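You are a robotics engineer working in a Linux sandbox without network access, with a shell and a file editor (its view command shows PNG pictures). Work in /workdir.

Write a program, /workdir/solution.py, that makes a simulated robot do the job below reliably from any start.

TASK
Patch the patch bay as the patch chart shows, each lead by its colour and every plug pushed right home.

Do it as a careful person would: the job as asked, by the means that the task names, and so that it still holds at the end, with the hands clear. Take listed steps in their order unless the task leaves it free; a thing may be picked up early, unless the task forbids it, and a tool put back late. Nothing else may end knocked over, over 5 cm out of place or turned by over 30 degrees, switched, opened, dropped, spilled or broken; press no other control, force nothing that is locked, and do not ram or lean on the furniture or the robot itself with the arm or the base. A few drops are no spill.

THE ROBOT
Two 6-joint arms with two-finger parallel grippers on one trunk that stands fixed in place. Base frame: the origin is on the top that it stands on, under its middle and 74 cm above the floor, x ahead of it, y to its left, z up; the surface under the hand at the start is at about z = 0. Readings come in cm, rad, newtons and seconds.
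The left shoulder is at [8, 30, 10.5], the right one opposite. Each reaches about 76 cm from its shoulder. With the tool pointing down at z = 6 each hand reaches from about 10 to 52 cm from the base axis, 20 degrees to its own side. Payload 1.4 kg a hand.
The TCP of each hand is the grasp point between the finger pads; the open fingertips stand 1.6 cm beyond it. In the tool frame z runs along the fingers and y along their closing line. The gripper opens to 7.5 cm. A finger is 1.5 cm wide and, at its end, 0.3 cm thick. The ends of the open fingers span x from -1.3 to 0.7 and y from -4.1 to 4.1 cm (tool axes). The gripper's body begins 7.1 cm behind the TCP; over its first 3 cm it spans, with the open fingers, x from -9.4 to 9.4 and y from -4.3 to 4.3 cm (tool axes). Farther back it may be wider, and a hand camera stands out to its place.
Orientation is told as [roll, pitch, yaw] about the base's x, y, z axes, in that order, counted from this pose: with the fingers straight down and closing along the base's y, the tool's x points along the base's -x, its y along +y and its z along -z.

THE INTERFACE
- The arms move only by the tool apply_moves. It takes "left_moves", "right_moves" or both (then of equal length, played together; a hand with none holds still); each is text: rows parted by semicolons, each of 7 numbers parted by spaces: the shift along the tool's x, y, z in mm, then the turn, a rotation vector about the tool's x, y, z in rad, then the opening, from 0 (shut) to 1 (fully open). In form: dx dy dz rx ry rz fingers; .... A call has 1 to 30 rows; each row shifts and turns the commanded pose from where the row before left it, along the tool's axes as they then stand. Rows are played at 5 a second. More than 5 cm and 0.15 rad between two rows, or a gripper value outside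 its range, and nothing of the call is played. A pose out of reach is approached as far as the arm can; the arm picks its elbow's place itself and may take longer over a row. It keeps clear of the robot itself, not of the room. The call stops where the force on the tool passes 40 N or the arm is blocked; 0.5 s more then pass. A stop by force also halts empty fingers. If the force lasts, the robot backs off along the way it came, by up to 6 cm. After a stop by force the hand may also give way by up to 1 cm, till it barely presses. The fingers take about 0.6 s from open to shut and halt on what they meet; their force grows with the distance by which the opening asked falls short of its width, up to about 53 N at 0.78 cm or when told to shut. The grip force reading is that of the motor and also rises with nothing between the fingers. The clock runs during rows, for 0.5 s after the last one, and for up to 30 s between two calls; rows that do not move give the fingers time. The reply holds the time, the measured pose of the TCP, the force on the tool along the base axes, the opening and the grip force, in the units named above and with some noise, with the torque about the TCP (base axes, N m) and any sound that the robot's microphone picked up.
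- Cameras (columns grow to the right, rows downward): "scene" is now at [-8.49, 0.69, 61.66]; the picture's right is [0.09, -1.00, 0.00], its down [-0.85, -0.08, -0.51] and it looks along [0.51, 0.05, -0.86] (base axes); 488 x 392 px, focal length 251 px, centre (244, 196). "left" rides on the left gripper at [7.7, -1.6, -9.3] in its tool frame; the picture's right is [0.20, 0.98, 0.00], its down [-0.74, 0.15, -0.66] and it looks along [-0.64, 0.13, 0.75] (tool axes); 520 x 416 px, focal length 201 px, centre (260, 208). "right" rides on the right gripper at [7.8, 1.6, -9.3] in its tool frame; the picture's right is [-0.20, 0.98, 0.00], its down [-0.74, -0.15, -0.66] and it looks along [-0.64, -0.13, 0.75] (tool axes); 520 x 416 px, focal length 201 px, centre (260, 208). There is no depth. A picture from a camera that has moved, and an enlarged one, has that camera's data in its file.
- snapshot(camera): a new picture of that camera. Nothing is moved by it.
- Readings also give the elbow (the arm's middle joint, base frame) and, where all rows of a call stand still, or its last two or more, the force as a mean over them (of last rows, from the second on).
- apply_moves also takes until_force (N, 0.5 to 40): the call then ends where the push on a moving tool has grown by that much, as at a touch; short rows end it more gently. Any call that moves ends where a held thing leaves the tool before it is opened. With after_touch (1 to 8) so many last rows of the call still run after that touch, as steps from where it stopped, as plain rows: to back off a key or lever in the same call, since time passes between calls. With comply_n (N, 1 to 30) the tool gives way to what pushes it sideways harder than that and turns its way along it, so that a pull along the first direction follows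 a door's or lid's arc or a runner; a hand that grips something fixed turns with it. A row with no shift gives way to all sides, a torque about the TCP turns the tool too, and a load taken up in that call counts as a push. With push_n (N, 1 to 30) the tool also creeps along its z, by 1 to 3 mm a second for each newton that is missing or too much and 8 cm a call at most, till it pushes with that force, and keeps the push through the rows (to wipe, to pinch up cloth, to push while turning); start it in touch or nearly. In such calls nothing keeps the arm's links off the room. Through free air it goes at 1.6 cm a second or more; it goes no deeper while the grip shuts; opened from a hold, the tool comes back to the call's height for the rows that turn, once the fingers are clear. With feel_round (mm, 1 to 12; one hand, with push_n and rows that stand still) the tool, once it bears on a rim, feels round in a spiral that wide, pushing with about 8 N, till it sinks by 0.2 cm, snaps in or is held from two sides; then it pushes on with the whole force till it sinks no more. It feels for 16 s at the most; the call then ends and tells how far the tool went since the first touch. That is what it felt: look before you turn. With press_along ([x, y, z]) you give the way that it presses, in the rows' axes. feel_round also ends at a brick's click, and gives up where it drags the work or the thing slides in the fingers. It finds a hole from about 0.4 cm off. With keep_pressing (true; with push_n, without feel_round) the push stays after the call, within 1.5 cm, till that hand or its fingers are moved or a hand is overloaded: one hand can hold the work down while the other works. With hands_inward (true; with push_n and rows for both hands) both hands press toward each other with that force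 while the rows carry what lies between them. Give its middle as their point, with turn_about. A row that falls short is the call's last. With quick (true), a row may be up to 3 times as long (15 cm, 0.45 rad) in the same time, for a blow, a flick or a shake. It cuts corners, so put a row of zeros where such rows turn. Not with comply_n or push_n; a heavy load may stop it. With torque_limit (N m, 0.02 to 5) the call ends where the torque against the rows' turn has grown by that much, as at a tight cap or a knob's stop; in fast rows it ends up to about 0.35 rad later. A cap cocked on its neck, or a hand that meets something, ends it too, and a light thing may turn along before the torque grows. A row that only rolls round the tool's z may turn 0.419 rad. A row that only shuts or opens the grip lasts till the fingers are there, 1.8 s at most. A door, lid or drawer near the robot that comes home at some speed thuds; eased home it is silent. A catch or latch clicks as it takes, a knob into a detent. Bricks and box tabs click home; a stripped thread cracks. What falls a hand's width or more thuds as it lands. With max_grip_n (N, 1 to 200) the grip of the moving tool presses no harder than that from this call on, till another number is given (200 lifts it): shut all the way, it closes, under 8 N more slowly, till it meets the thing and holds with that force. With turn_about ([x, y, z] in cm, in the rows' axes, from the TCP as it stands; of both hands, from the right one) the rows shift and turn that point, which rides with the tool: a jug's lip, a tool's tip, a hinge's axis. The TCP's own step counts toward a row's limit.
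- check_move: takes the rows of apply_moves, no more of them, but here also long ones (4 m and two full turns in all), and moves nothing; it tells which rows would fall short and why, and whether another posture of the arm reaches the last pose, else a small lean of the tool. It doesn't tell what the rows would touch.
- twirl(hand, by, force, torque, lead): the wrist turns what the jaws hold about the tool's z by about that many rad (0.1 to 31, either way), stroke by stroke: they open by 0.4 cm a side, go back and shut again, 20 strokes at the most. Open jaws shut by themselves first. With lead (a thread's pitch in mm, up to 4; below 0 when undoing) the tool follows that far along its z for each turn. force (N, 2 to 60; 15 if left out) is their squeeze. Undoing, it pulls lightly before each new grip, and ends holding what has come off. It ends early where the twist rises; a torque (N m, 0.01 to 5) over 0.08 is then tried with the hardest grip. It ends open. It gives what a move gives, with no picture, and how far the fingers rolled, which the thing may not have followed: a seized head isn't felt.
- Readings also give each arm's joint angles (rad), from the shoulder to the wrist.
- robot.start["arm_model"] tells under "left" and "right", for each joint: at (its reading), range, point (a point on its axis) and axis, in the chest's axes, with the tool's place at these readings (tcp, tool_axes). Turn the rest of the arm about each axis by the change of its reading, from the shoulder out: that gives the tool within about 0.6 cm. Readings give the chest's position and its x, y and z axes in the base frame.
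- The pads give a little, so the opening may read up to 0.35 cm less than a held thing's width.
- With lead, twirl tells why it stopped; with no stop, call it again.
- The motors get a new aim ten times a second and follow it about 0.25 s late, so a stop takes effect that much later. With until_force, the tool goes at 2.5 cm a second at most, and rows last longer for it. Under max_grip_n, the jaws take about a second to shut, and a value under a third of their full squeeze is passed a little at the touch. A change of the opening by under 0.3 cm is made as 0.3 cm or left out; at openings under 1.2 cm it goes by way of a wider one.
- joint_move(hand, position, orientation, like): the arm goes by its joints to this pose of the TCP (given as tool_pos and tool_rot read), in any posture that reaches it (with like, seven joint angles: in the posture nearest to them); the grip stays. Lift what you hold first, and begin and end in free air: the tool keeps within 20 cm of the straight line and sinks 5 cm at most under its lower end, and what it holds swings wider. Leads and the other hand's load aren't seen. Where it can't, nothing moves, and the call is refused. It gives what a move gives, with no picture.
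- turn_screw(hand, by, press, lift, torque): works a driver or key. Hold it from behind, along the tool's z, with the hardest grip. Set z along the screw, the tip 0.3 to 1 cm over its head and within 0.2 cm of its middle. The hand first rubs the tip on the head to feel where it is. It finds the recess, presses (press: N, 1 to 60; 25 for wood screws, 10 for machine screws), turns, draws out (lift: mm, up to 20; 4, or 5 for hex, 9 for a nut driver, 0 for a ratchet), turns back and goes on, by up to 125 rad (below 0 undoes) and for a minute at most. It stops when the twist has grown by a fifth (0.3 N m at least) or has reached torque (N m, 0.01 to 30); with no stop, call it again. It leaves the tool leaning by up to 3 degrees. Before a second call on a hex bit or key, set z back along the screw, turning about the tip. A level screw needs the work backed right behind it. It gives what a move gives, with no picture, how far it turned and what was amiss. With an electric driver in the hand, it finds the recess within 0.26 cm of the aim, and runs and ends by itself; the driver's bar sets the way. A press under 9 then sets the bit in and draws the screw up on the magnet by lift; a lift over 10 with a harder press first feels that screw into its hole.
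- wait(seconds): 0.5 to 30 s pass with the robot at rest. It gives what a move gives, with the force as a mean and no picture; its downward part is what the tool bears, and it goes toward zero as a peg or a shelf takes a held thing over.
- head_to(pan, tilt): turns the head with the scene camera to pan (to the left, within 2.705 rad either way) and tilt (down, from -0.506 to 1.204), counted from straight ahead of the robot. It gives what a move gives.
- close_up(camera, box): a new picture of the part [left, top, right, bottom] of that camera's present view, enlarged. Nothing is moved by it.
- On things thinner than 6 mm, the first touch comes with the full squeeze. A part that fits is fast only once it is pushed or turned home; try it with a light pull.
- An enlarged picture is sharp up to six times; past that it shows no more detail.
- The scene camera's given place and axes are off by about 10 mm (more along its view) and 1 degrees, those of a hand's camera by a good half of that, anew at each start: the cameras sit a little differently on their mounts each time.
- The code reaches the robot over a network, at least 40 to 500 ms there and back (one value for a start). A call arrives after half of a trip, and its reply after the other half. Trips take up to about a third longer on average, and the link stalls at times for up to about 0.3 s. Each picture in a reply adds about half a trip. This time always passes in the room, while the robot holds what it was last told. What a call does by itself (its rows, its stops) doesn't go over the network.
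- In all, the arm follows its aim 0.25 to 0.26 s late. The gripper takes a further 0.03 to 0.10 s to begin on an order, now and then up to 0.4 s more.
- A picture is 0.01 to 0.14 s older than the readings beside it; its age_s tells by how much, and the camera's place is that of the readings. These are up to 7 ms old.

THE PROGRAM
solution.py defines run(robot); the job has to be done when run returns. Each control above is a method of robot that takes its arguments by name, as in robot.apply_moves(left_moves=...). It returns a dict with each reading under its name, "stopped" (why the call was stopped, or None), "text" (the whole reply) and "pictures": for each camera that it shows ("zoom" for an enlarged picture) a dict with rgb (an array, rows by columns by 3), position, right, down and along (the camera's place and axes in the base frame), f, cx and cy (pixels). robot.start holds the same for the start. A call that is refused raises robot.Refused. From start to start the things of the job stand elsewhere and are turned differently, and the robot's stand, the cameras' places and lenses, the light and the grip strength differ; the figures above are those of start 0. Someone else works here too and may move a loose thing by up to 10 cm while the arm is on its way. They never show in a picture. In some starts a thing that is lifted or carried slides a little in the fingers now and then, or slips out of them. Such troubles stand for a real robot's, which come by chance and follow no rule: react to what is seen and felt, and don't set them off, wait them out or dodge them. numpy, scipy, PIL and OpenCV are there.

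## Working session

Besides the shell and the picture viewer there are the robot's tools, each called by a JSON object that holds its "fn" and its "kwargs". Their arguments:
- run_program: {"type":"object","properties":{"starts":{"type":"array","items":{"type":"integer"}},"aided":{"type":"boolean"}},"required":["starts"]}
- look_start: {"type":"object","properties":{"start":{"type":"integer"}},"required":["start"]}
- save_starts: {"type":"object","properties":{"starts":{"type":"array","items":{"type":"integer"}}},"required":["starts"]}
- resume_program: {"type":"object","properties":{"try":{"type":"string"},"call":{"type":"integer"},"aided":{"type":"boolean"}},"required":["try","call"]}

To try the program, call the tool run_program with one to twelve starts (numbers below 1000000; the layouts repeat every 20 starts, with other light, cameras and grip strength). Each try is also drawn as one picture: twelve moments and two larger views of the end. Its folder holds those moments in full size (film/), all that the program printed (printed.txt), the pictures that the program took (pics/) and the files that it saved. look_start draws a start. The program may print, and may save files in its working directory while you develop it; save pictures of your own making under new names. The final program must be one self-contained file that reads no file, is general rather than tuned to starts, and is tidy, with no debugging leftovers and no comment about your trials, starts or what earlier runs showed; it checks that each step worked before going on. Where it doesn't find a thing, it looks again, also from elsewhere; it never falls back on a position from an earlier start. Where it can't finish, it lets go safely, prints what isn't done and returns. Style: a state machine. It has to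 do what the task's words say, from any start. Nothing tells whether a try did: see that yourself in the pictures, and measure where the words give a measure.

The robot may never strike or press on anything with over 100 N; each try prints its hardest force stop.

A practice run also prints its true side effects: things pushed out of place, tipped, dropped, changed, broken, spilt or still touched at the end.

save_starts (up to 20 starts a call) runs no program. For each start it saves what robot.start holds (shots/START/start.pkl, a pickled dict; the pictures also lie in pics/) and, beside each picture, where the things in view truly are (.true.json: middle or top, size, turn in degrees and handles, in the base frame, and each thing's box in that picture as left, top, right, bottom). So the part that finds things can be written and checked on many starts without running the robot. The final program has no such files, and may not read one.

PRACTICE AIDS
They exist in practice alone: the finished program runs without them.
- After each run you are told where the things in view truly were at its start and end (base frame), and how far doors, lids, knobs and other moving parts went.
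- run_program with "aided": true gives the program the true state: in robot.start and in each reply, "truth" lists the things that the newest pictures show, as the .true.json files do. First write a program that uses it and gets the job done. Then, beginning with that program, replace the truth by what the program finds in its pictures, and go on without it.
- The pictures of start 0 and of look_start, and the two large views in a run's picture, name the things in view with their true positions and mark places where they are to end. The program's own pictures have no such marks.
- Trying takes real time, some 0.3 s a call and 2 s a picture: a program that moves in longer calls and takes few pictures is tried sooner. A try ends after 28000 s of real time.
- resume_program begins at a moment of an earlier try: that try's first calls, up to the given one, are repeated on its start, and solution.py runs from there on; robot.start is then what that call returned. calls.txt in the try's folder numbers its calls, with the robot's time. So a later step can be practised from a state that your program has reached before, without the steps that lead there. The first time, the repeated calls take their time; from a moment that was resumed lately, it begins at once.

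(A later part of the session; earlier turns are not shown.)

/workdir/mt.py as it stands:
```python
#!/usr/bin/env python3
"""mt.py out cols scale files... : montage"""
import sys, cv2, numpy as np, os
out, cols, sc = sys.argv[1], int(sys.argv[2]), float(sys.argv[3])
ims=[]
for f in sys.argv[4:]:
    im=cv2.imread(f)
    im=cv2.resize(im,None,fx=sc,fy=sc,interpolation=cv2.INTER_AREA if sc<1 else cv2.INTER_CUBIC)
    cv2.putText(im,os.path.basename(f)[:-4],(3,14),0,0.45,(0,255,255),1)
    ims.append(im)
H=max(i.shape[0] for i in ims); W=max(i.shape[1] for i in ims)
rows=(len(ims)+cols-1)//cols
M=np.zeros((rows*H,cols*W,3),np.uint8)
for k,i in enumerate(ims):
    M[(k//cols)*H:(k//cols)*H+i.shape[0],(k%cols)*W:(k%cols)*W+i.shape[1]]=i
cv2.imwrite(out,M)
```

View /workdir/runs/040_start106/film.png

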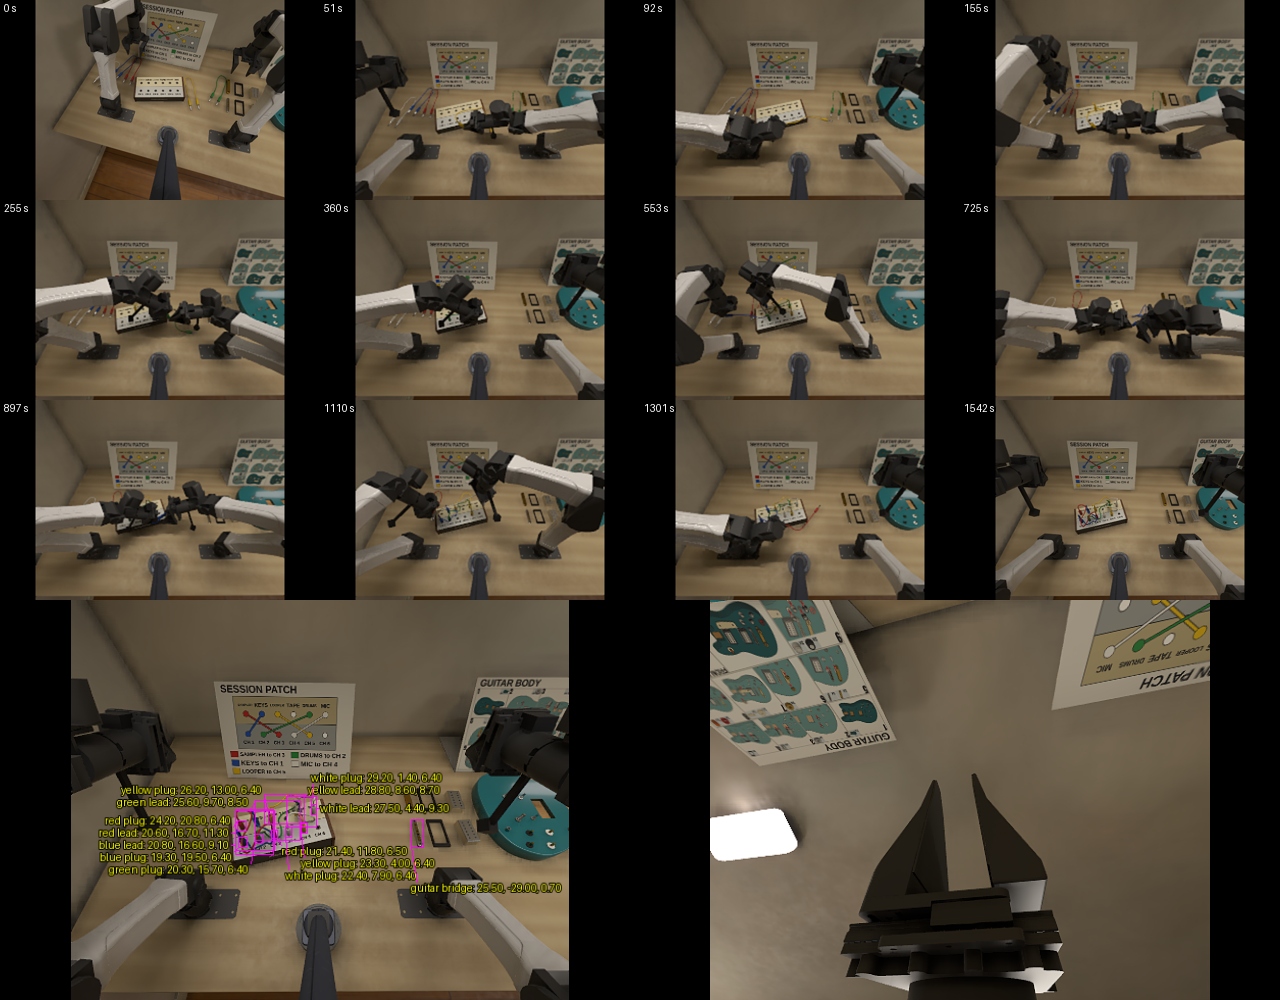

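```bash
cd /workdir && python sm.py 040 2>&1 | grep -E "t763|t1301|t823" ; tail -75 runs/040_start106/log.txt | cut -c1-220
```

```text
 t763 #187 blue AI01#192 EN....... PR 14:2.00 18s:3.06 OK 2.99 OF !!#202 OFFER a move was cut short: stopped in row 13 (left hand): the force on the tool passed its  OF TA !!#209 TAKE the right hand doesn't get round the blue plug OF TA <stalled> AI10#228 EN................. PR 14s:3.03 OK 3.01
 t1301 #308 red AI00#313 EN....... PR 14:2.14 18s:3.04 OK 2.94 OF TA AI12#332 EN.... PR 14:1.98 18:2.64 22:2.65 REG PR 14:2.71 18:2.64 22:2.67 24:2.72 PU !!#345 PULL the red plug doesn't go home AI12#349 EN............... PR 14:1.96 18:2.65 22:2.64 REG PR 14:2.62 18:2.64 22s:2.70 OK 1.23
 t823 #193 blue AI01#198 EN........... PR 14:2.87 18:2.59 22:2.20 REG PR 14:3.12 18:3.29 22:3.04 PU !!#223 PULL the blue plug doesn't go home AI01#227 EN............................. PR 14:1.94 18:2.68 22:2.85 REG PR 14s:2.65 OK 2.51 OF TA AI10#286 EN.... PR 14:2.08 18s:3.03 OK 3.00
jack True 7.10 0.07 tip [ 0.18 -0.33 -0.09] root [ 0.15 -0.28  2.91] skew [ 7.51  0.12 -0.06]
  mv 1491.9 l [20.46  9.62 13.92] lag [-0.04  0.06  0.47] F [ 0  2 -3] gap 1.25 stops so far: 1, the hardest at 45 N
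follow 0.93 [0. 0. 0.] 
  pic 363 held
held [0.02 0.04 0.54] [31.45 -0.29] tip [2.41 0.01 4.46] 0.64 (64 73 84 93 92 76 64 51)
follow 0.88 [-0.03  0.01  0.05] 
  pic 364 jack
jack True 7.40 0.04 tip [ 0.2  -0.39  1.88] root [ 0.18 -0.38  4.88] skew [ 7.71 -0.2  -0.04]
  mv 1495.0 l [20.36  9.86 13.09] lag [-0.12  0.15 -0.34] F [ 0 -3  2] gap 1.25 stops so far: 1, the hardest at 45 N
follow 0.91 [ 0.01 -0.01 -0.03] 
  pic 365 jack
jack True 6.50 0.10 tip [ 0.03 -0.28  1.03] root [ 0.03 -0.22  4.03] skew [ 7.55  0.12 -0.06]
  mv 1497.2 l [20.26 10.04 12.58] lag [-0.08  0.34 -0.49] F [2 0 2] gap 1.25 stops so far: 1, the hardest at 45 N
follow 0.92 [-0.06 -0.    0.09] 
  pic 366 jack
jack True 7.10 0.19 tip [0.01 0.18 0.62] root [0.03 0.15 3.62] skew [ 7.45  0.29 -0.07]
  mv 1499.9 l [20.26  9.92 11.1 ] lag [-0.18  0.23 -0.53] F [ 0 -1  3] gap 1.25 stops so far: 1, the hardest at 45 N
follow 0.94 [-0.01  0.01  0.03] 
  pic 367 jack
jack True 6.20 0.09 tip [ 0.11 -0.05 -0.95] root [ 0.09 -0.02  2.05] skew [ 7.46  0.31 -0.07]
===== PRESS red (1 2) 1499.90
  mv 1503.9 l [19.86  9.97  9.75] lag [-2.32  3.63 -3.26] F [-1 -5 12] gap 1.26 stops so far: 1, the hardest at 45 N
follow 0.88 [-0.03 -0.02 -0.  ] 
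  pic 368 jack
jack True 5.90 0.54 tip [ 0.07  0.05 -1.99] root [0.08 0.03 1.01] skew [ 7.35 -0.34 -0.03]
press 14  1.09 1.96
  mv 1507.6 l [19.58  9.95  8.62] lag [-3.22  4.94 -4.15] F [-1 -4 18] gap 1.26 stops so far: 1, the hardest at 45 N
follow 0.46 [ 0.01 -0.02 -0.23] MOVED
  pic 369 jack
jack True 4.50 0.43 tip [ 0.04  0.1  -2.62] root [-0.05  0.03  0.38] skew [ 6.76 -0.89  0.01]
press 18  1.91 2.65
  mv 1511.6 l [19.44 10.05  8.24] lag [-3.92  5.96 -4.81] F [-2 -5 25] gap 1.26 stops so far: 1, the hardest at 45 N
follow 0.57 [-0.09 -0.02 -0.12] MOVED
  pic 370 jack
jack True 5.10 0.32 tip [ 0.03 -0.05 -2.62] root [-0.05  0.01  0.38] skew [ 6.71 -1.52  0.04]
press 22  2.05 2.64
===== REGRIP red (1 2) 1511.60
  mv 1514.1 l [20.14  9.8   9.08] lag [-0.7   0.25 -0.84] F [1 3 2] gap 1.26 stops so far: 1, the hardest at 45 N
  mv 1515.4 l [20.1   9.9   9.04] lag [-0.66  0.15 -0.8 ] F [1 0 3] gap 2.35 stops so far: 1, the hardest at 45 N
follow 0.61 [-0.43 -0.06 -0.23] MOVED
  pic 371 jack
jack False 0.00 0.00 tip [ 1.17 -0.35 -1.37] root [ 0.88 -0.27  1.62] skew [ 6.71 -1.52  0.04]
  mv 1517.5 l [19.61  9.69  9.57] lag [-0.14  0.33 -0.03] F [-1  0  0] gap 2.46 stops so far: 1, the hardest at 45 N
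  mv 1518.8 l [19.69  9.98  9.55] lag [-0.12 -0.22  0.08] F [-2  2  1] gap 1.26 stops so far: 1, the hardest at 45 N
follow 0.41 [-0.39 -0.01 -0.47] MOVED
  pic 372 jack
jack False 0.00 0.00 tip [ 0.07  0.03 -1.45] root [ 0.1  -0.04  1.55] skew [ 6.71 -1.52  0.04]
===== PRESS red (1 2) 1518.80
  mv 1522.9 l [19.11 10.23  8.65] lag [-2.11  3.57 -4.07] F [-5 -1 23] gap 1.26 stops so far: 1, the hardest at 45 N
follow 0.45 [-0.11 -0.15 -0.23] MOVED
  pic 373 jack
jack True 4.50 0.33 tip [-0.8   0.01 -2.19] root [-0.84  0.01  0.81] skew [ 6.86 -1.3   0.03]
press 14  2.05 2.62
  mv 1526.9 l [19.08 10.3   8.41] lag [-2.52  4.71 -4.65] F [-8 -2 29] gap 1.26 stops so far: 1, the hardest at 45 N
follow 0.50 [ 0.   -0.02 -0.24] MOVED
  pic 374 jack
jack True 4.50 0.15 tip [-0.99 -0.   -2.12] root [-0.97  0.02  0.88] skew [ 6.42 -1.31  0.03]
press 18  2.05 2.64
  mv 1530.9 l [19.01 10.32  8.12] lag [-3.09  5.67 -5.12] F [-5 -2 31] gap 1.26 heard: snap stops so far: 1, the hardest at 45 N
follow 0.49 [-0.17  0.01 -0.03] MOVED
  pic 375 jack
jack True 4.50 0.13 tip [-0.88 -0.13 -2.24] root [-0.83 -0.    0.76] skew [ 6.17 -1.34  0.04]
press 22 snap 2.05 2.70
===== RELEASE red (1 2) 1530.90
  mv 1533.5 l [19.68  9.99  8.96] lag [-0.67  0.33 -0.84] F [-1  1  3] gap 1.26 stops so far: 1, the hardest at 45 N
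  mv 1534.8 l [19.59  9.81  8.99] lag [-0.58  0.51 -0.87] F [0 1 1] gap 2.45 stops so far: 1, the hardest at 45 N
follow 0.56 [-0.58  0.4   0.53] MOVED
  pic 376 jack
jack False 0.00 0.00 tip [ 0.84 -0.52 -1.54] root [ 0.62 -0.36  1.44] skew [ 6.17 -1.34  0.04]
released 1.23
  mv 1537.4 l [18.08 10.89 15.56] lag [ 0.15 -0.32  0.57] F [ 2  1 -2] gap 2.46 stops so far: 1, the hardest at 45 N
===== SURVEY red (1 2) 1537.40
  mv 1541.7 l [25.9  30.02 32.17] lag [-0.03 -0.03 -0.15] F [ 0 -1  5] gap 2.46 stops so far: 1, the hardest at 45 N
scene bay [24.64 10.67  5.85] 14.90 9.40
  pic 377 bay
```

```bash
cd /workdir && cat src/k_job.py
```

```text
# ---------------------------------------------------------------- the job

OVER_ARCHES = 7.0                      # the height over the panel from which a tip comes down between the patched leads
LOOKOUTS = ((40, 25, -75), (20, 14, -10), (26, 30, 0))      # x, y and bearing from which the left hand looks round
PIN_WIDTH, BARREL_WIDTH = (0.3, 0.8), (1.0, 1.55)           # what the fingers read when they hold these
TRIES = 14                             # setbacks that one lead may cost
STRIKES = 5                            # setbacks in a row before the hands lay their plugs down


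class State(enum.Enum):
    SET_UP = enum.auto()
    SURVEY = enum.auto()
    SEARCH = enum.auto()
    APPROACH = enum.auto()
    PICK = enum.auto()
    FREE = enum.auto()
    SHIFT = enum.auto()
    OFFER = enum.auto()
    TAKE = enum.auto()
    DRAW = enum.auto()
    AIM = enum.auto()
    ENTER = enum.auto()
    PRESS = enum.auto()
    REGRIP = enum.auto()
    PULL = enum.auto()
    RELEASE = enum.auto()
    REVISIT = enum.auto()
    RECOVER = enum.auto()
    DONE = enum.auto()


class Patcher:
    """The state machine. Each state is a method that returns the next one."""

    def __init__(self, robot):
        self.link = Link(robot)
        self.arms = {arm.side: arm for arm in (Arm(self.link, 'left'), Arm(self.link, 'right'))}
        self.giver, self.taker = self.arms.values()
        self.room = Room(self.arms)
        self.head = self.chart = self.print_ = None
        self.setbacks = Counter()      # by colour
        self.strikes = 0
        self.sides = {}                # the side from which a lead was last picked up, by colour
        self.catches = {}              # where a lead is caught under the bay, by colour
        self.fumbles = Counter()       # tries at the loose plug of a lead that is half patched, by colour
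        self.proud = {}                # jacks whose plug isn't known to be home, and how often it was revisited
        self.pinched = Counter()       # by jack, how often something has kept a plug from going home
        self.discord = np.zeros(3)     # how far the left hand finds a plug from where the right one reads it
        # The lead in hand: its colour, the plug to pick and how, where the rest of it lies and how it was laid out.
        self.colour = self.plug = self.by_pin = self.grasp = self.bias = self.end = self.laid = self.meeting = None
        # The plug being plugged in: its jack, the hand's bearing, and how deep it is in at least.
        self.jack = self.held = self.target = self.yaw = self.least = self.regripped = None

    def run(self):
        state = State.SET_UP
        while state is not State.DONE:
            note('=====', state.name, self.colour, self.jack, self.link.readings['clock'])  #DBG
            try:
                state = getattr(self, state.name.lower())()
            except (Setback, self.link.robot.Refused) as trouble:
                print(f'{state.name}: {trouble}')
                note('SETBACK', state.name, trouble)  #DBG
                self.setbacks[self.colour] += 1
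                self.strikes += getattr(trouble, 'strikes', 1)
                self.room.vary(self.setbacks[self.colour])
                state = State.RECOVER
        self.report()

    def report(self):
        if self.chart is None:
            print('Not done: the bay and its chart were not made out, so nothing is patched.')
            return
        left = [f'{colour} in {("back", "front")[row]} jack {column + 1}'
                for colour in self.chart for row, column in self.open_jacks(colour)]
        left += [f'the plug in {("back", "front")[row]} jack {column + 1} pushed home' for row, column in self.proud]
        print('Not done: ' + ', '.join(left) if left else 'All leads are patched.')

    # -- what is known

    def open_jacks(self, colour):
        return [jack for jack in enumerate(self.chart[colour]) if jack not in self.room.seated]

    def plugged_jack(self, colour):
        return next((jack for jack, other in self.room.seated.items() if other == colour), None)

    def tether(self, arm):
        """The rear of the present lead's other plug, if that is plugged in or in the other hand."""
        other, jack = self.arms[-arm.side], self.plugged_jack(self.colour)
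        if other.load is not None:
            return rear(placed(other.load, other.pose))
        return None if jack is None else self.room.mouth(jack) + 2 * BARREL_HALF * UP

    def leash(self, arm):
        """The point that holds the present lead, and how far from it the hand may lay its plug."""
        if self.colour in self.catches:
            return self.catches[self.colour], flat_distance(self.catches[self.colour], arm.pose.p) - 1
        return (arm.pose.p, np.inf) if self.tether(arm) is None else (self.tether(arm), TETHER - 4)

    def pickers(self, colour):
        """The sides that may pick a lead up: those whose other hand reaches its jacks well."""
        merits = {side: min(plugging_way(self.room, self.arms[-side], jack)[0] for jack in self.open_jacks(colour))
                  for side in self.arms}
        return [side for side in merits if merits[side] > max(merits.values()) - 2.5]

    def depth(self):
        """How deep the pin is in its jack, by the last look."""
        return max(self.target.depth(self.held.plug), self.least)

    def onward(self):
        """The state that follows from what the hands hold."""
        if self.taker.load is None:
            return State.SURVEY if self.giver.load is None else State.OFFER
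        unheld = self.giver.load is None and self.plugged_jack(self.colour) is None
        return State.DRAW if unheld and self.setbacks[self.colour] < TRIES - 3 else State.AIM

    def check_grip(self, arm, width):
        if not width[0] < arm.gap < width[1]:
            arm.load = None
            raise Setback(f"the {arm.hand} hand hasn't got the {self.colour} plug: its fingers are {arm.gap} cm apart")

    # -- moving about

    def is_parked(self, arm):
        return np.linalg.norm(arm.pose.p - parked(arm.side).p) < 3

    def travel(self, arm, goal, then=()):
        """Takes a hand to a pose by the best way that the robot allows."""
        first = steps(arm.pose, ready(arm.side), 3.0, 0.13) if self.is_parked(arm) else []
        way = route(self.room, arm, first[-1] if first else arm.pose, goal, allowed=lambda way: arm.reaches(first + way))
        arm.follow([*first, *way, *then])

    def carry(self, goal):
        """Takes the taker to a pose at the bay. The giver comes along if it holds the lead's other plug."""
        if self.giver.load is None:
            self.travel(self.taker, goal)
            return
        self.check_grip(self.giver, PIN_WIDTH)
        wait = waiting_pose(self.room, self.giver, [goal, self.target.pose(self.held.plug, self.yaw, -2.0)])
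        note('wait', wait.p, wait.R[:, 2])  #DBG
        self.link.follow(in_step({arm: route(self.room, arm, arm.pose, pose, alone=True)
                                  for arm, pose in ((self.giver, wait), (self.taker, goal))}))

    def park(self, arm):
        if not self.is_parked(arm):
            self.travel(arm, ready(arm.side), steps(ready(arm.side), parked(arm.side), 3.0, 0.13))

    def back_off(self, arm, shift):
        """A short straight move, as far as it doesn't take the arm's links into anything."""
        def space(pose):
            return self.room.space(Figure(arm.side, pose, arm.gap).body)

        least, way = min(space(arm.pose) - 0.2, 0.5), steps(arm.pose, eased(arm.side, shifted(arm.pose, shift)), 2.0, 0.12)
        arm.follow(list(itertools.takewhile(lambda pose: space(pose) > least, way)) or [arm.pose])

    def lay_down(self, arm):
        """Puts the hand's plug on the table where it can be picked up again."""
        lay = resting_pose(self.room, arm.side, arm.pose, arm.load, self.pickers(self.colour), *self.leash(arm))
        if lay is None:
            raise Setback('there is no free place for the plug')
        self.travel(arm, shifted(lay, 2.5 * UP))
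        arm.glide(lay, 1.0)
        arm.grip(BARREL_GAP)
        arm.load = None
        self.back_off(arm, 4 * UP)

    # -- finding out what to do next

    def set_up(self):
        """Clears the view, then reads the bay and the chart."""
        for arm in self.arms.values():
            self.park(arm)
            for lean in (-0.3, -0.3, None):
                if calibrate(arm) or lean is None:
                    break
                arm.glide(Pose(arm.pose.p, arm.pose.R @ turn([0, -lean, 0])))
        self.head = Head(self.link, HEAD_TILT - 0.08 * self.setbacks[None])
        panel, view = self.head.find_bay(blank_print(), JACK_PATCHES)
        self.print_ = top_view(view, view.grey, panel, PRINT_HALF, PRINT_SCALE)[0]
        self.room.bay = self.head.set_level(panel)
        self.room.edges = [table_edge(self.head.lens, side) for side in (1, -1)]
        self.chart, self.room.board = self.head.read_chart()
        print('Chart (back jack, front jack):', {colour: (a + 1, b + 1) for colour, (a, b) in self.chart.items()})
        note('edges', self.room.edges, 'board', self.room.board.p, self.room.board.R[:, 0])  #DBG
        return State.SURVEY

    def survey(self):
        """Checks the bay, finds the loose plugs and chooses the next one."""
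        self.colour, self.strikes = None, 0
        for arm in self.arms.values():
            self.park(arm)
        self.check_bay()
        wanted = [colour for colour in self.chart if self.open_jacks(colour) and self.setbacks[colour] < TRIES]
        for self.jack, visits in self.proud.items():
            if visits < (1 if wanted else 4):
                self.colour = self.room.seated[self.jack]
                self.set_giver(-max(self.arms, key=lambda side: plugging_way(self.room, self.arms[side], self.jack)[0]))
                return State.REVISIT
        if not wanted:
            return State.DONE
        self.room.vary(0)
        self.find_loose()
        self.find_catches()
        begun = [colour for colour in wanted if self.plugged_jack(colour) is not None]
        if self.choose(begun or wanted):
            return State.APPROACH
        self.colour = min(begun or wanted, key=lambda colour: self.setbacks[colour])
        if not begun:
            return State.SEARCH
        # The loose plug is out of reach or sight: its lead is unplugged to draw it into the open.
        self.jack, self.fumbles[self.colour] = self.plugged_jack(self.colour), 0
        self.proud.pop(self.jack, None)
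        self.set_giver(self.sides[self.colour])
        self.setbacks[self.colour] += 1
        return State.REVISIT

    def set_giver(self, side):
        self.giver, self.taker = self.arms[side], self.arms[-side]

    def check_bay(self):
        """Finds the bay again, and takes a jack that shows empty off the list of those done."""
        panel, view = self.head.find_bay(self.print_, JACK_PATCHES + LABEL_PATCHES, self.room.bay)
        self.room.bay = level_pose(panel)
        mark(view, 'bay', panel=panel, whole=True)  #DBG
        for jack in list(self.room.seated):
            patch = (*JACKS[jack][:2], 1.0, 1.0)
            worths = match_patches(view, self.print_, [patch], panel, 0.25)[2]
            if worths.max(initial=0) > 0.85:
                print(f'The {self.room.seated.pop(jack)} plug has come out of its jack.')
                note('NOTE came out', jack)  #DBG
                self.proud.pop(jack, None)

    def find_loose(self):
        """Lists the plugs that the head sees lying about."""
        views = [self.head.look(np.array([[x, y * side, 0] for x in (8, 50) for y in (-4, 50)])) for side in (1, -1)]
        self.room.loose = []
        for colour in filter(self.open_jacks, self.chart):
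            plugs = best_apart([plug for view in views for plug in lying_plugs(view, self.room, colour)])
            self.room.loose += [(colour, plug) for plug in plugs if self.may_be(colour, plug)][:len(self.open_jacks(colour))]
        for view in views: mark(view, 'survey', [p for _, p in self.room.loose], whole=True)  #DBG
        note('loose', [(c[0], p.centre.round(1).tolist(), round(bearing(p.axis)), round(p.score, 2)) for c, p in self.room.loose])  #DBG

    def may_be(self, colour, plug):
        """Whether a plug that seems to lie there can be the loose one of its lead."""
        if colour == self.colour and self.taker.load is not None:
            return flat_distance(plug.centre, self.taker.pose.p) < CABLE
        jack = self.plugged_jack(colour)
        return jack is None or flat_distance(plug.centre, self.room.mouth(jack)) < CABLE

    def find_catches(self):
        """Notes which of the leads that lie as they were found run under the bay."""
        for colour in set(self.chart) - set(self.sides):
            found = [self.room.catch(plug) for other, plug in self.room.loose if other == colour]
            place, length = max(found, key=lambda catch: catch[1], default=(None, 0))
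            self.catches.pop(colour, None)
            if length > 0:
                self.catches[colour] = place
        note('catches', self.catches)  #DBG

    def choose(self, wanted):
        """Settles on a loose plug and a hand for it: caught leads first, then near ones."""
        choices = []
        for colour in wanted:
            caught, begun, pickers = colour in self.catches, self.plugged_jack(colour) is not None, self.pickers(colour)
            plugs = [plug for other, plug in self.room.loose if other == colour and self.fumbles[colour] < 2]
            self.room.vary(self.setbacks[colour])
            for k, (plug, by_pin) in enumerate(itertools.product(plugs, {begun, not caught})):
                grasp = best_grasp(self.room, plug, pickers if by_pin else self.arms, by_pin)
                if grasp is None:
                    continue
                end = next((other.centre for other in plugs if other is not plug), plug.centre)
                cost = grasp.cost + 0.7 * self.setbacks[colour] + 12 * max(0.6 - plug.score, 0) + 4 * self.room.whims[-1 - k]
                if caught:
                    cost += 0.3 * flat_distance(plug.centre, self.catches[colour]) - 12
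                else:
                    # The lead's bend turns with the plug, and its other end should not come round toward the bay.
                    swings_back = grasp.side * (end - plug.centre) @ np.cross(plug.axis, UP) > 0
                    cost += 5 * (not by_pin) + 2 * swings_back - 3 * (colour in self.sides) + 0.08 * abs(plug.centre + end)[1]
                choices.append((cost, colour, plug, by_pin, grasp.side, end))
        if choices:
            _, self.colour, self.plug, self.by_pin, side, self.end = min(choices, key=lambda choice: choice[0])
            self.set_giver(side)
            self.room.vary(self.setbacks[self.colour])
            self.fumbles[self.colour] += self.plugged_jack(self.colour) is not None
        return bool(choices)

    def search(self):
        """Looks for a plug with the hands' cameras, which also see behind the bay and under the leads."""
< truncated lines 288-445 >
...   taker.opening = 1.0
        self.travel(taker, stand_off(planned, 5))
        for look, distance in enumerate((2.2, 0, 0, 0, 0)):
            plug = sight_offered(taker, self.colour, plug._replace(axis=unit(plug.axis + offered.axis)), 1.0 if look else 2.8)
            if plug is None:
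                break
            if look < 2:
                self.discord += 0.6 * (taker.side * (plug.centre - offered.centre) - self.discord)
            taker.opening = gap / STROKE
            seen = within(plug, taker.pose)
            note('offer', *seen[:2])  #DBG
            if np.all(np.abs(seen.centre - HOLD) < np.array([0.35, 0.3, 0.3]) + 0.1 * max(look - 2, 0)):
                taker.grip(0)
                if BARREL_WIDTH[0] < taker.gap < BARREL_WIDTH[1]:
                    return seen._replace(centre=seen.centre * [1, 0, 1], axis=unit(seen.axis * [1, 0, 1]))
                note('NOTE gap', taker.gap)  #DBG
                taker.grip(gap)
                break
            if look > 2 and np.linalg.norm(taker.pose.p - goal.p) > 0.9:
                note('NOTE stalled')  #DBG
                break
            x, _, z = within(plug, planned).axis
            hold = barrel_hold(plug, yaw, np.clip(np.degrees(np.arctan2(x, z)), HOLD_ANGLE - 5, HOLD_ANGLE + 6))
            goal = stand_off(hold, distance)
            taker.glide(goal, 1.0)
        taker.glide(stand_off(planned, 5), 1.5)
        return None

    def take(self):
        """The taker takes the plug by its barrel, and the giver makes room."""
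        giver, taker = self.giver, self.taker
        # Wide fingers pass a cable that leans aside, but take in one that hangs down again, and may meet the giver's.
        wide = LOOKING_GAP if self.plugged_jack(self.colour) is None else WIDE_GAP
        for yaw, gap in zip(self.meeting.yaws, (wide, BARREL_GAP, LOOKING_GAP)):
            self.check_grip(giver, PIN_WIDTH)
            seen = self.close_in(yaw, gap)
            if seen is not None:
                break
        else:
            raise Setback(f"the {taker.hand} hand doesn't get round the {self.colour} plug")
        giver.grip(LETTING_GAP)
        giver.load, taker.load, self.laid, self.strikes = None, seen, None, 0
        self.held = Held(taker, self.colour, seen)
        giver.glide(backed_off(giver.pose), 2.0)
        self.park(giver)
        self.held.measure()
        return self.onward()

    def draw(self):
        """Lifts the lead till it hangs free and lays it out straight, so that the giver can pick its second plug."""
        arm = self.taker
        self.check_grip(arm, BARREL_WIDTH)
        if self.room.from_bay(arm.pose.p * [1, 1, 0] + UP) < 2:
            self.back_off(arm, UP * max(HANG_Z - 8 - arm.pose.p[2], 1))
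        last = within(self.plug, self.laid) if self.laid and self.plug.score else None
        others = [plug for colour, plug in self.room.loose if colour != self.colour]
        way = drawing_way(self.room, arm, others, last) or drawing_way(self.room, arm, others, None)
        if not way:
            return State.AIM
        (hang, low, end), laid = way
        likely = placed(last or Plug(SPAN * heading(0), heading(0), 0.0), laid)._replace(score=0.0)
        note('draw', hang.p, round(bearing(hang.R[:, 2])), end.p, round(bearing(-end.R[:, 0])), end.R[:, 2], 'likely', likely.centre, last is not None)  #DBG
        hoist = [arm.pose, *route(self.room, arm, arm.pose, hang)]
        arm.follow([pose for a, b in zip(hoist, hoist[1:]) for pose in steps(a, b, 1.6, 0.12)] + [hang] * 12)
        arm.follow(sweep(arm.side, hang, low, 1.5) + sweep(arm.side, low, end, 1.5))
        self.check_grip(arm, BARREL_WIDTH)
        self.find_loose()
        self.plug = max([plug for colour, plug in self.room.loose if colour == self.colour], default=likely,
                        key=lambda plug: plug.score - 0.02 * flat_distance(plug.centre, likely.centre))
        note('drawn', self.plug.centre - likely.centre, round(bearing(self.plug.axis) - bearing(likely.axis)), within(self.plug, laid).centre)  #DBG
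        self.end, self.by_pin, self.laid = end.p, True, laid
        return State.APPROACH

    # -- plugging in

    def find_jack(self):
        """Finds the panel from a little way off, then takes the hand high over the jack."""
        held, target, arm = self.held, self.target, self.taker
        for back in (7, 10, 4, 13):
            self.yaw = plugging_way(self.room, arm, self.jack, held.plug)[1]
            if leeway(joints_for(arm.side, target.pose(held.plug, self.yaw, -PIN_LENGTH))) < 0:
                raise Setback(f"the {arm.hand} hand doesn't reach the jack", STRIKES)
            aside = -back * heading(self.yaw) @ target.panel.R.T
            self.carry(eased(arm.side, target.pose(held.plug, self.yaw, OVER_ARCHES, aside)))
            if arm.load is not None:
                held.measure()
                arm.load = held.plug
            expected = target.mouth
            if not target.search():
                continue
            self.room.bay = level_pose(target.panel)
            if flat_distance(target.mouth, expected) < 4:
                self.carry(eased(arm.side, target.pose(held.plug, self.yaw, OVER_ARCHES)))
                return
        raise Setback("the hand's camera doesn't find the panel")

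    def aim(self):
        """Brings the plug's tip square over a jack: first the one on the taker's side, which twists the lead less."""
        self.jack = max(self.open_jacks(self.colour), key=lambda jack: self.taker.side * JACKS[jack][1])
        self.target = Target(self.taker, self.room, self.print_, self.jack)
        self.find_jack()
        self.held.measure()
        if not self.held.views:
            raise Setback(f"the {self.colour} plug isn't to be seen in the fingers")
        return State.ENTER

    def come_down(self, aside=0.0):
        """Lowers the tip to just over the jack, or a place beside it, setting it right on the way.

        It comes straight down: a cable that the pin pushed along would end up under the barrel's rim.
        """
        held, target, arm = self.held, self.target, self.taker

        def lower(*heights):
            poses = [arm.pose] + [eased(arm.side, target.pose(held.plug, self.yaw, height, aside)) for height in heights]
            arm.follow([pose for a, b in zip(poses, poses[1:]) for pose in steps(a, b, 0.9, 0.05)])

        for _ in range(6):
            if not target.look(held):
                self.find_jack()
                continue
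            off = target.offset(held.tip) - aside
            if off[2] > 4.5 or not held.views:
                lower(max(off[2] - 0.6, 2.2), 2.2)
                held.measure()
            elif np.linalg.norm(off[:2]) < 0.22 + 0.2 * np.linalg.norm(aside) and off[2] < 1.1:
                return
            else:
                lower(1.4, 1.0, 0.7)

    def brush(self, quarter):
        """Draws the pin across the jack, between its neighbours, to push any cable off it."""
        side = 2.5 * heading(bearing(self.target.panel.R[:, 0]) + 90 * quarter - 45)
        self.come_down(side)
        way = [(0.3, 1), *((0.15, share) for share in np.linspace(1, -1, 10)), (0.6, -0.8), (0.7, -0.4), (0.7, -0.1), (0.7, 0)]
        self.taker.follow([self.target.pose(self.held.plug, self.yaw, height, share * side) for height, share in way], free=False)

    def enter(self):
        """Sets the tip into the jack's mouth. After a miss it aims the other way."""
        held, target, arm = self.held, self.target, self.taker
        self.link.snapped, self.least, self.regripped, aside = False, 0.0, False, np.zeros(3)
        for attempt in range(6):
            if attempt in (2, 5) or attempt == 0 and self.pinched[self.jack]:
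                self.brush(self.pinched[self.jack] + attempt)
            self.come_down()
            arm.follow([target.pose(held.plug, self.yaw, height, aside) for height in (0.45, 0.3, 0, -0.3, -0.7, -1.1)], free=False)
            target.look(held)
            if self.depth() > 0.5 and np.linalg.norm(target.offset(held.root)[:2]) < 0.8:
                self.room.seated[self.jack], self.proud[self.jack], arm.load = self.colour, 0, None
                return State.PRESS
            aside = (aside - 0.6 * target.offset(held.tip)) * [1, 1, 0] + 0.04 * attempt * heading(137 * attempt)
            aside *= 0.33 / max(np.linalg.norm(aside), 0.33)
            self.back_off(arm, 2.5 * UP)
            held.measure()
        raise Setback(f"the {self.colour} plug doesn't find its jack", 3)

    def press(self):
        """Rocks the plug about the jack's mouth under a growing push till it is heard to snap home."""
        held, target, arm = self.held, self.target, self.taker
        tip = held.tip
        for push in PUSHES[:None if self.regripped else -1]:
            upright = target.pose(held.plug, self.yaw, -min(self.depth() + 1.2, PIN_LENGTH + 0.2))
            rocks = [np.radians(4) * heading(45 * k) for k in range(9)]
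            path = [Pose(target.mouth + turn(w) @ (upright.p - target.mouth), turn(w) @ upright.R)
                    for w in (np.zeros(3), *rocks, np.zeros(3))]
            arm.follow(path, free=False, push=-push * UP)
            target.look(held)
            # The hand has sunk as far as the plug, but for what the plug may have slid in the fingers.
            self.least = max(self.least, -target.offset(tip)[2] - 0.9)
            note('press', push, 'snap' * self.link.snapped, round(self.least, 2), round(self.depth(), 2))  #DBG
            if self.link.snapped:
                return State.RELEASE
            if push > PUSHES[0] and self.depth() < 1.4:
                return State.PULL
            if arm.gap < BARREL_WIDTH[0] or (held.tip - tip) @ held.plug.axis < -0.7:
                break
        return State.PULL if self.regripped else State.REGRIP

    def regrip(self):
        """Lets go of a plug that has stalled in its jack, which also frees a cable that the fingers held down."""
        self.taker.relax()
        self.taker.grip(LETTING_GAP)
        self.target.look(self.held)
        return self.grip_standing(np.clip(self.depth(), 0.8, PIN_LENGTH))

    def grip_standing(self, depth):
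        """Takes hold of the plug that stands so deep in the jack. Gives the next state."""
        held, target, arm = self.held, self.target, self.taker
        self.regripped = True
        for miss in range(3):
            if miss:
                arm.grip(LOOKING_GAP)
                target.look()
            arm.settle(target.pose(HELD, self.yaw, 0.2 - depth - 0.3 * miss))
            arm.grip(0)
            if BARREL_WIDTH[0] < arm.gap < BARREL_WIDTH[1]:
                break
        if arm.gap < PIN_WIDTH[1]:
            self.unseat()
        self.check_grip(arm, BARREL_WIDTH)
        held.plug, held.views = within(Plug(target.mouth + (TIP - depth) * UP, -UP, 1.0), target.hand), []
        target.look(held)
        return State.PRESS if self.jack in self.proud else State.PULL

    def unseat(self):
        del self.room.seated[self.jack]
        self.proud.pop(self.jack, None)

    def pull(self):
        """Draws the plug out of its jack: it doesn't go home, or its lead has to be laid anew."""
        held, target, arm = self.held, self.target, self.taker
        stuck = self.jack in self.proud
        self.proud.setdefault(self.jack, 0)
        arm.relax()
        for height in (3.0, 6.0):
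            arm.glide(eased(arm.side, target.pose(held.plug, self.yaw, height)), 0.7, free=False)
            arm.relax()
            self.check_grip(arm, BARREL_WIDTH)
            if target.offset(held.tip)[2] > 0.3:
                break
        else:
            raise Setback(f"the {self.colour} plug doesn't come out")
        self.unseat()
        arm.load = held.plug
        if stuck:
            self.pinched[self.jack] += 1
            raise Setback(f"the {self.colour} plug doesn't go home")
        return self.onward()

    def release(self):
        """Lets go of the plug that is home."""
        arm = self.taker
        del self.proud[self.jack]
        self.strikes = 0
        arm.relax()
        arm.grip(LETTING_GAP)
        self.target.look(self.held); note('released', round(self.target.depth(self.held.plug), 2))  #DBG
        self.back_off(arm, arm.pose.R @ [0, 0, -3.0] + 4 * UP)
        return self.onward()

    def revisit(self):
        """Comes down with open fingers round a plug that stands in its jack."""
        arm = self.taker
        arm.opening, self.link.snapped, self.least = LOOKING_GAP / STROKE, False, 2.0
        if self.jack in self.proud:
            self.proud[self.jack] += 1
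        self.held, self.target = Held(arm, self.colour, HELD), Target(arm, self.room, self.print_, self.jack)
        self.find_jack()
        for height in (1.5, -1.0):
            if not self.target.look():
                raise Setback("the hand's camera has lost the panel")
            arm.glide(self.target.pose(HELD, self.yaw, height), 0.8)
        return self.grip_standing(2.8)

    # -- after a setback

    def recover(self):
        """Goes on with the plugs that are still held. After too many setbacks they are laid on the table."""
        go_on = self.strikes < STRIKES and self.setbacks[self.colour] < TRIES
        widths = {self.giver: PIN_WIDTH, self.taker: BARREL_WIDTH}
        for arm in sorted(widths, key=lambda arm: arm.load is not None):
            self.attempt(arm.relax)
            if arm.load is not None and arm.gap > PIN_WIDTH[0]:
                if self.room.from_bay(placed(arm.load, arm.pose).centre) < TIP + 1:
                    self.attempt(self.back_off, arm, 4.5 * UP)
                if go_on and widths[arm][0] < arm.gap < widths[arm][1]:
                    continue
                self.attempt(self.lay_down, arm)
            arm.load = None
            self.retire(arm)
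        if self.setbacks[None] >= STRIKES:
            return State.DONE
        return State.SET_UP if self.chart is None else self.onward()

    def retire(self, arm):
        """Opens a hand and parks it, in whatever way works."""
        if self.is_parked(arm):
            return
        self.attempt(arm.grip, LETTING_GAP)
        outward = heading(bearing(arm.pose.p - SHOULDER * [1, arm.side, 1]))
        if not self.attempt(self.back_off, arm, arm.pose.R @ [0.5, 0, -5.0]):
            self.attempt(self.back_off, arm, 5 * outward + 2 * UP)
        if not self.attempt(self.park, arm):
            self.attempt(arm.swing_to, parked(arm.side))

    def attempt(self, action, *arguments):
        """Tells whether an action worked."""
        try:
            action(*arguments)
        except (Setback, self.link.robot.Refused) as trouble:
            print(f'RECOVER: {trouble}')
            note('NOTE recover', action.__name__, str(trouble)[:50])  #DBG
            return False
        return True


def run(robot):
    Patcher(robot).run()
```

```bash
cd /workdir && ls runs/040_start106/ | grep -E "m3(3|4|5|6|7)" | grep jpg | tr '\n' ' '; rm -f v/a.png; cd runs/040_start106 && python ../../mt.py ../../v/a.png 4 0.62 m336_*.jpg m338_*.jpg m339_*.jpg m341_*.jpg m342_*.jpg m345_*.jpg m364_*.jpg m367_*.jpg m369_*.jpg m371_*.jpg m375_*.jpg m376_*.jpg
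```

```text
m330_panel.jpg m331_held.jpg m332_jack.jpg m333_held.jpg m334_jack.jpg m335_jack.jpg m336_jack.jpg m337_jack.jpg m338_jack.jpg m339_jack.jpg m340_jack.jpg m341_jack.jpg m342_jack.jpg m343_jack.jpg m344_jack.jpg m345_jack.jpg m346_held.jpg m347_panel.jpg m348_held.jpg m349_jack.jpg m350_held.jpg m351_panel.jpg m352_jack.jpg m353_held.jpg m354_jack.jpg m355_jack.jpg m356_jack.jpg m357_jack.jpg m358_jack.jpg m359_jack.jpg m360_jack.jpg m361_jack.jpg m362_jack.jpg m363_held.jpg m364_jack.jpg m365_jack.jpg m366_jack.jpg m367_jack.jpg m368_jack.jpg m369_jack.jpg m370_jack.jpg m371_jack.jpg m372_jack.jpg m373_jack.jpg m374_jack.jpg m375_jack.jpg m376_jack.jpg m377_bay.jpg 
```

View /workdir/v/a.png

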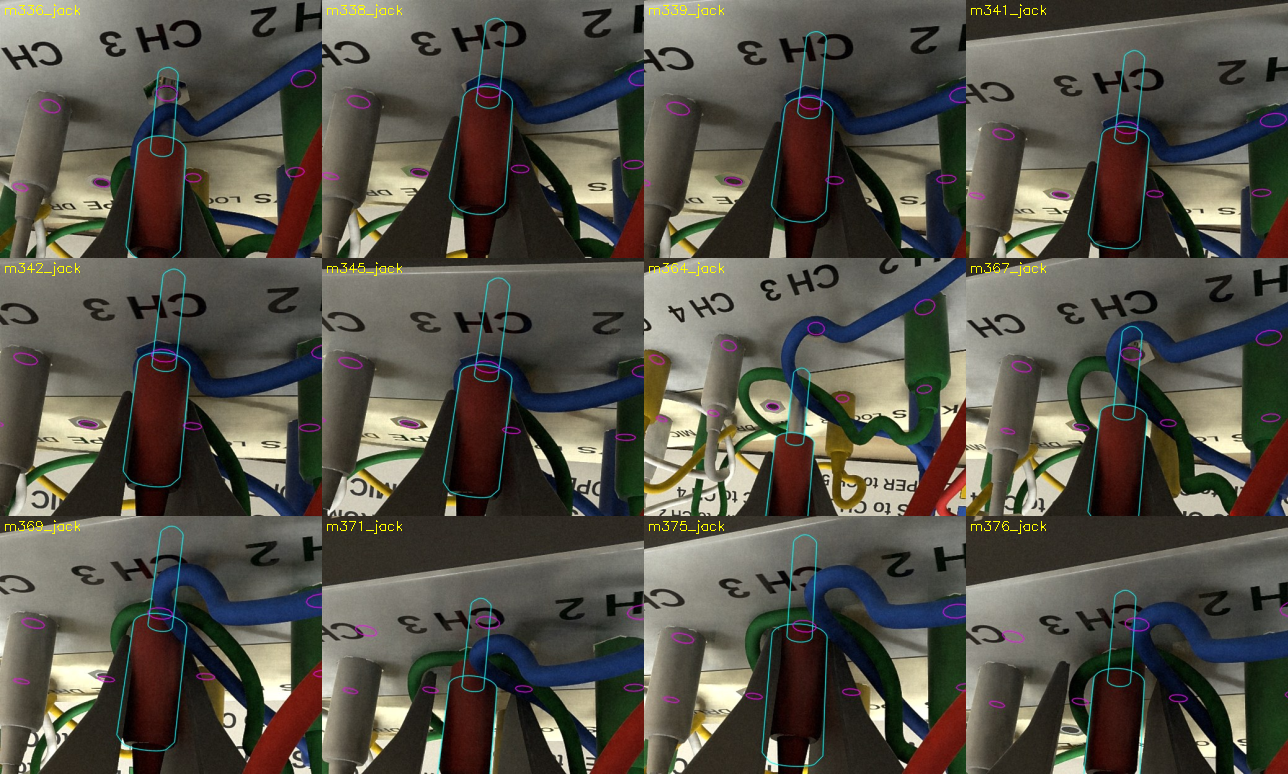

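```bash
cd /workdir && grep -n "stopped\|passed" runs/040_start1{06,18}/log.txt | cut -c1-330; echo; awk '/===== AIM blue/{c++} c==1' runs/040_start106/log.txt | grep -v "^follow\|pic " | head -70 | cut -c1-170
```

```text
runs/040_start106/log.txt:952:  mv 836.0 l [22.06 13.63 12.03] lag [ -4.12 -13.56   0.84] F [0 0 3] gap 0.50 stops so far: 1, the hardest at 45 N stopped in row 13 (left hand): the force on the tool passed its limit at 45 N (the readings are from after the stop); the commanded pose is now the measured one
runs/040_start106/log.txt:953:SETBACK OFFER a move was cut short: stopped in row 13 (left hand): the force on the tool passed its limit at 45 N (the readings are from after the stop); the commanded pose is now the measured one
runs/040_start118/log.txt:1058:  mv 910.9 l [18.16 39.25  2.15] lag [-0.19  0.53 -1.09] F [ 0 -2  0] gap 1.26 stops so far: 1, the hardest at 40 N stopped in row 1 (left hand): the force on the tool passed its limit at 40 N (the readings are from after the stop); the commanded pose is now the measured one

===== AIM blue (0 4) 501.10
wait [30.76 36.27 15.  ] [ 0.  0. -1.]
  mv 505.9 l [30.76 36.6  15.53] lag [-0.05 -0.09  0.06] F [ 0 -1 -3] gap 0.50
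  mv 505.9 r [22.88 11.12 18.4 ] lag [-0.02  0.32 -0.5 ] F [-1 -6 -3] gap 1.22
held [ 0.55 -0.05  0.44] [30.88  0.71] tip [2.91 0.01 4.39] 0.57 (65 77 90 99 88 71 58 50)
search 3 11.30 14.80 10.10 [-0.32  0.    0.06] [ 0.27  1.35 -0.42]
wait [20.06 38.25 12.  ] [ 0.  0. -1.]
  mv 509.6 l [20.24 38.46 12.38] lag [-0.26 -0.3  -0.49] F [3 2 3] gap 0.50
  mv 509.6 r [25.99 17.53 18.76] lag [-0.12 -0.26 -0.98] F [ -5 -11  -8] gap 1.22
held [ 0.58 -0.04  0.41] [30.25  0.57] tip [2.89 0.01 4.38] 0.56 (64 76 90 99 88 70 59 49)
===== ENTER blue (0 1) 509.60
jack True 3.10 0.21 tip [0.18 0.73 7.55] root [ 0.11  0.51 10.54] skew [-0.14 -1.21 -0.  ]
  mv 513.4 r [25.95 17.18 13.33] lag [ 0.    0.03 -0.75] F [0 1 2] gap 1.22
held [ 0.57 -0.04  0.4 ] [30.83  0.6 ] tip [2.93 0.01 4.35] 0.60 (65 77 91 99 88 70 58 49)
jack True 3.80 0.06 tip [-0.   -0.11  2.15] root [ 0.01 -0.05  5.15] skew [-0.47 -1.29  0.  ]
  mv 516.4 r [26.   17.17 11.34] lag [-0.13  0.01  0.92] F [ 4 11  3] gap 1.22
jack True 5.10 0.09 tip [ 0.07 -0.1   0.07] root [ 0.07 -0.07  3.07] skew [-0.36 -1.58 -0.  ]
  mv 519.2 r [26.02 17.32 10.2 ] lag [-0.1  -0.12  0.32] F [3 9 3] gap 1.22
jack True 6.50 0.05 tip [-0.19 -0.2   0.13] root [-0.09 -0.1   3.13] skew [-0.31 -1.44 -0.  ]
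  mv 521.4 r [25.99 17.21 12.67] lag [ 0.04  0.14 -0.35] F [-4 -7 -4] gap 1.22
held [ 0.58 -0.02  0.4 ] [30.1  -0.65] tip [ 2.88 -0.07  4.38] 0.45 (65 77 91 99 88 70 59 49)
jack True 4.80 0.06 tip [0.11 0.01 1.48] root [0.05 0.02 4.48] skew [-0.36 -1.42  0.  ]
  mv 524.5 r [26.05 17.11 11.7 ] lag [ 0.05  0.03 -0.66] F [0 1 2] gap 1.22
jack True 5.90 0.03 tip [ 0.02 -0.12  0.49] root [ 0.03 -0.1   3.49] skew [-0.43 -1.51  0.  ]
  mv 527.3 r [26.11 17.28 10.27] lag [0.01 0.01 0.21] F [2 7 3] gap 1.22
jack True 5.60 0.06 tip [-0.05 -0.08 -0.02] root [ 0.04 -0.05  2.98] skew [-0.45 -1.43  0.  ]
  mv 529.4 r [26.09 17.29 13.04] lag [ 0.03  0.02 -0.65] F [-4 -8 -4] gap 1.22
held [ 0.57 -0.03  0.41] [30.62  0.24] tip [ 2.91 -0.01  4.37] 0.67 (66 78 92 99 88 69 58 49)
jack True 4.40 0.05 tip [0.1  0.16 1.82] root [0.15 0.13 4.82] skew [-0.51 -1.4   0.  ]
  mv 532.9 r [23.84 18.37 12.  ] lag [-0.22  0.12 -0.08] F [1 2 1] gap 1.22
jack True 6.20 0.21 tip [-1.9   1.09  0.7 ] root [-1.89  1.11  3.7 ] skew [-0.53 -1.28  0.  ]
  mv 537.5 r [25.81 17.2  11.74] lag [-0.2   0.13 -0.11] F [-3 -6 -3] gap 1.22
jack True 5.80 0.10 tip [ 0.08 -0.06  0.54] root [ 0.09 -0.05  3.54] skew [-0.56 -1.2   0.  ]
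  mv 540.3 r [25.86 17.38 10.16] lag [-0.04  0.04  0.3 ] F [3 6 4] gap 1.22
jack True 6.50 0.07 tip [-0.15 -0.16  0.15] root [-0.05 -0.11  3.14] skew [-0.38 -1.35  0.  ]
  mv 542.4 r [26.02 17.35 12.53] lag [-0.15  0.06 -0.25] F [-1 -1  0] gap 1.22
held [0.6  0.02 0.37] [29.   -1.91] tip [ 2.83 -0.13  4.39] 0.42 (65 78 92 99 88 69 57 49)
jack True 4.90 0.15 tip [0.26 0.18 1.33] root [0.11 0.14 4.33] skew [-0.42 -1.44  0.  ]
  mv 545.8 r [26.06 17.   11.78] lag [-0.06 -0.02 -0.73] F [-1  1  2] gap 1.22
jack True 5.00 0.04 tip [-0.01 -0.26  0.62] root [ 0.   -0.23  3.62] skew [-0.42 -1.59  0.  ]
  mv 548.0 r [25.99 17.2  11.87] lag [-0.11  0.04  0.36] F [2 6 2] gap 1.20
jack True 5.00 0.12 tip [ 0.03 -0.08  0.65] root [ 0.03 -0.06  3.65] skew [-0.48 -1.53  0.  ]
  mv 550.7 r [26.19 17.51 11.05] lag [-0.03 -0.06 -0.55] F [3 7 5] gap 1.20
jack True 5.00 0.08 tip [ 0.2   0.34 -0.12] root [0.18 0.3  2.88] skew [-0.37 -1.59 -0.  ]
  mv 552.7 r [26.18 17.41 13.27] lag [ 0.02  0.12 -0.1 ] F [-4 -7 -3] gap 1.20
held [ 0.58 -0.01  0.39] [31.43 -0.52] tip [ 2.98 -0.05  4.32] 0.46 (62 72 85 92 82 68 56 49)
jack True 4.40 0.06 tip [0.01 0.17 2.07] root [0.13 0.23 5.07] skew [-0.63 -1.5   0.  ]
  mv 555.9 r [26.06 17.17 11.66] lag [-0.2  -0.03  0.62] F [4 7 3] gap 1.20
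jack True 5.00 0.23 tip [ 0.26 -0.14  0.36] root [ 0.27 -0.11  3.36] skew [-0.85 -1.3   0.01]
  mv 558.3 r [25.79 17.21 11.98] lag [-0.21  0.08  0.39] F [3 6 2] gap 1.20
jack True 5.00 0.03 tip [ 0.04 -0.04  0.69] root [ 0.05 -0.05  3.69] skew [-0.77 -1.25  0.01]
  mv 561.0 r [25.93 17.35 11.01] lag [-0.05 -0.02 -0.49] F [3 6 4] gap 1.20
jack True 6.40 0.09 tip [ 0.17  0.17 -0.21] root [0.14 0.11 2.78] skew [-0.47 -1.43  0.  ]
  mv 563.1 r [25.99 17.26 13.64] lag [-0.04  0.13 -0.5 ] F [-3 -6 -2] gap 1.20
held [ 0.6  -0.03  0.37] [30.77  0.37] tip [2.95 0.   4.32] 0.56 (65 77 91 99 88 70 59 50)
jack True 3.40 0.09 tip [0.12 0.21 2.41] root [0.12 0.08 5.41] skew [-0.55 -1.47  0.  ]
  mv 566.6 r [27.24 19.4  12.56] lag [-0.04  0.01 -1.05] F [1 1 2] gap 1.20
jack True 1.30 0.10 tip [1.38 2.2  1.26] root [1.36 2.19 4.26] skew [-0.61 -1.58  0.  ]
  mv 568.7 r [27.14 19.25 11.53] lag [-0.11  0.16  0.88] F [3 8 1] gap 1.20
jack True 2.10 0.14 tip [1.19 1.88 0.31] root [1.21 1.91 3.31] skew [-0.65 -1.53  0.  ]
  mv 573.2 r [26.02 17.29 11.87] lag [ 0.04 -0.   -0.32] F [-2 -7 -3] gap 1.20
jack True 4.30 0.12 tip [0.06 0.06 0.67] root [0.06 0.06 3.67] skew [-0.51 -1.32  0.  ]
  mv 576.1 r [25.93 17.35 10.22] lag [-0.08 -0.17  0.22] F [3 8 2] gap 1.20
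jack True 6.60 0.11 tip [-0.18 -0.2   0.18] root [-0.09 -0.14  3.18] skew [-0.41 -1.36  0.  ]
  mv 578.2 r [25.92 17.43 12.8 ] lag [ 0.02 -0.05 -0.46] F [-3 -7 -3] gap 1.20
held [ 0.59 -0.03  0.39] [30.76  0.27] tip [ 2.94 -0.01  4.34] 0.59 (65 77 91 99 88 70 58 49)
SETBACK ENTER the blue plug doesn't find its jack
===== RECOVER blue (0 1) 578.20
  mv 580.0 l [19.97 38.55 12.19] lag [ 0.13 -0.1   0.05] F [-1 -2 -2] gap 0.50
  mv 580.9 r [25.82 17.33 13.  ] lag [ 0.1  0.1 -0.2] F [1 2 1] gap 1.20
```

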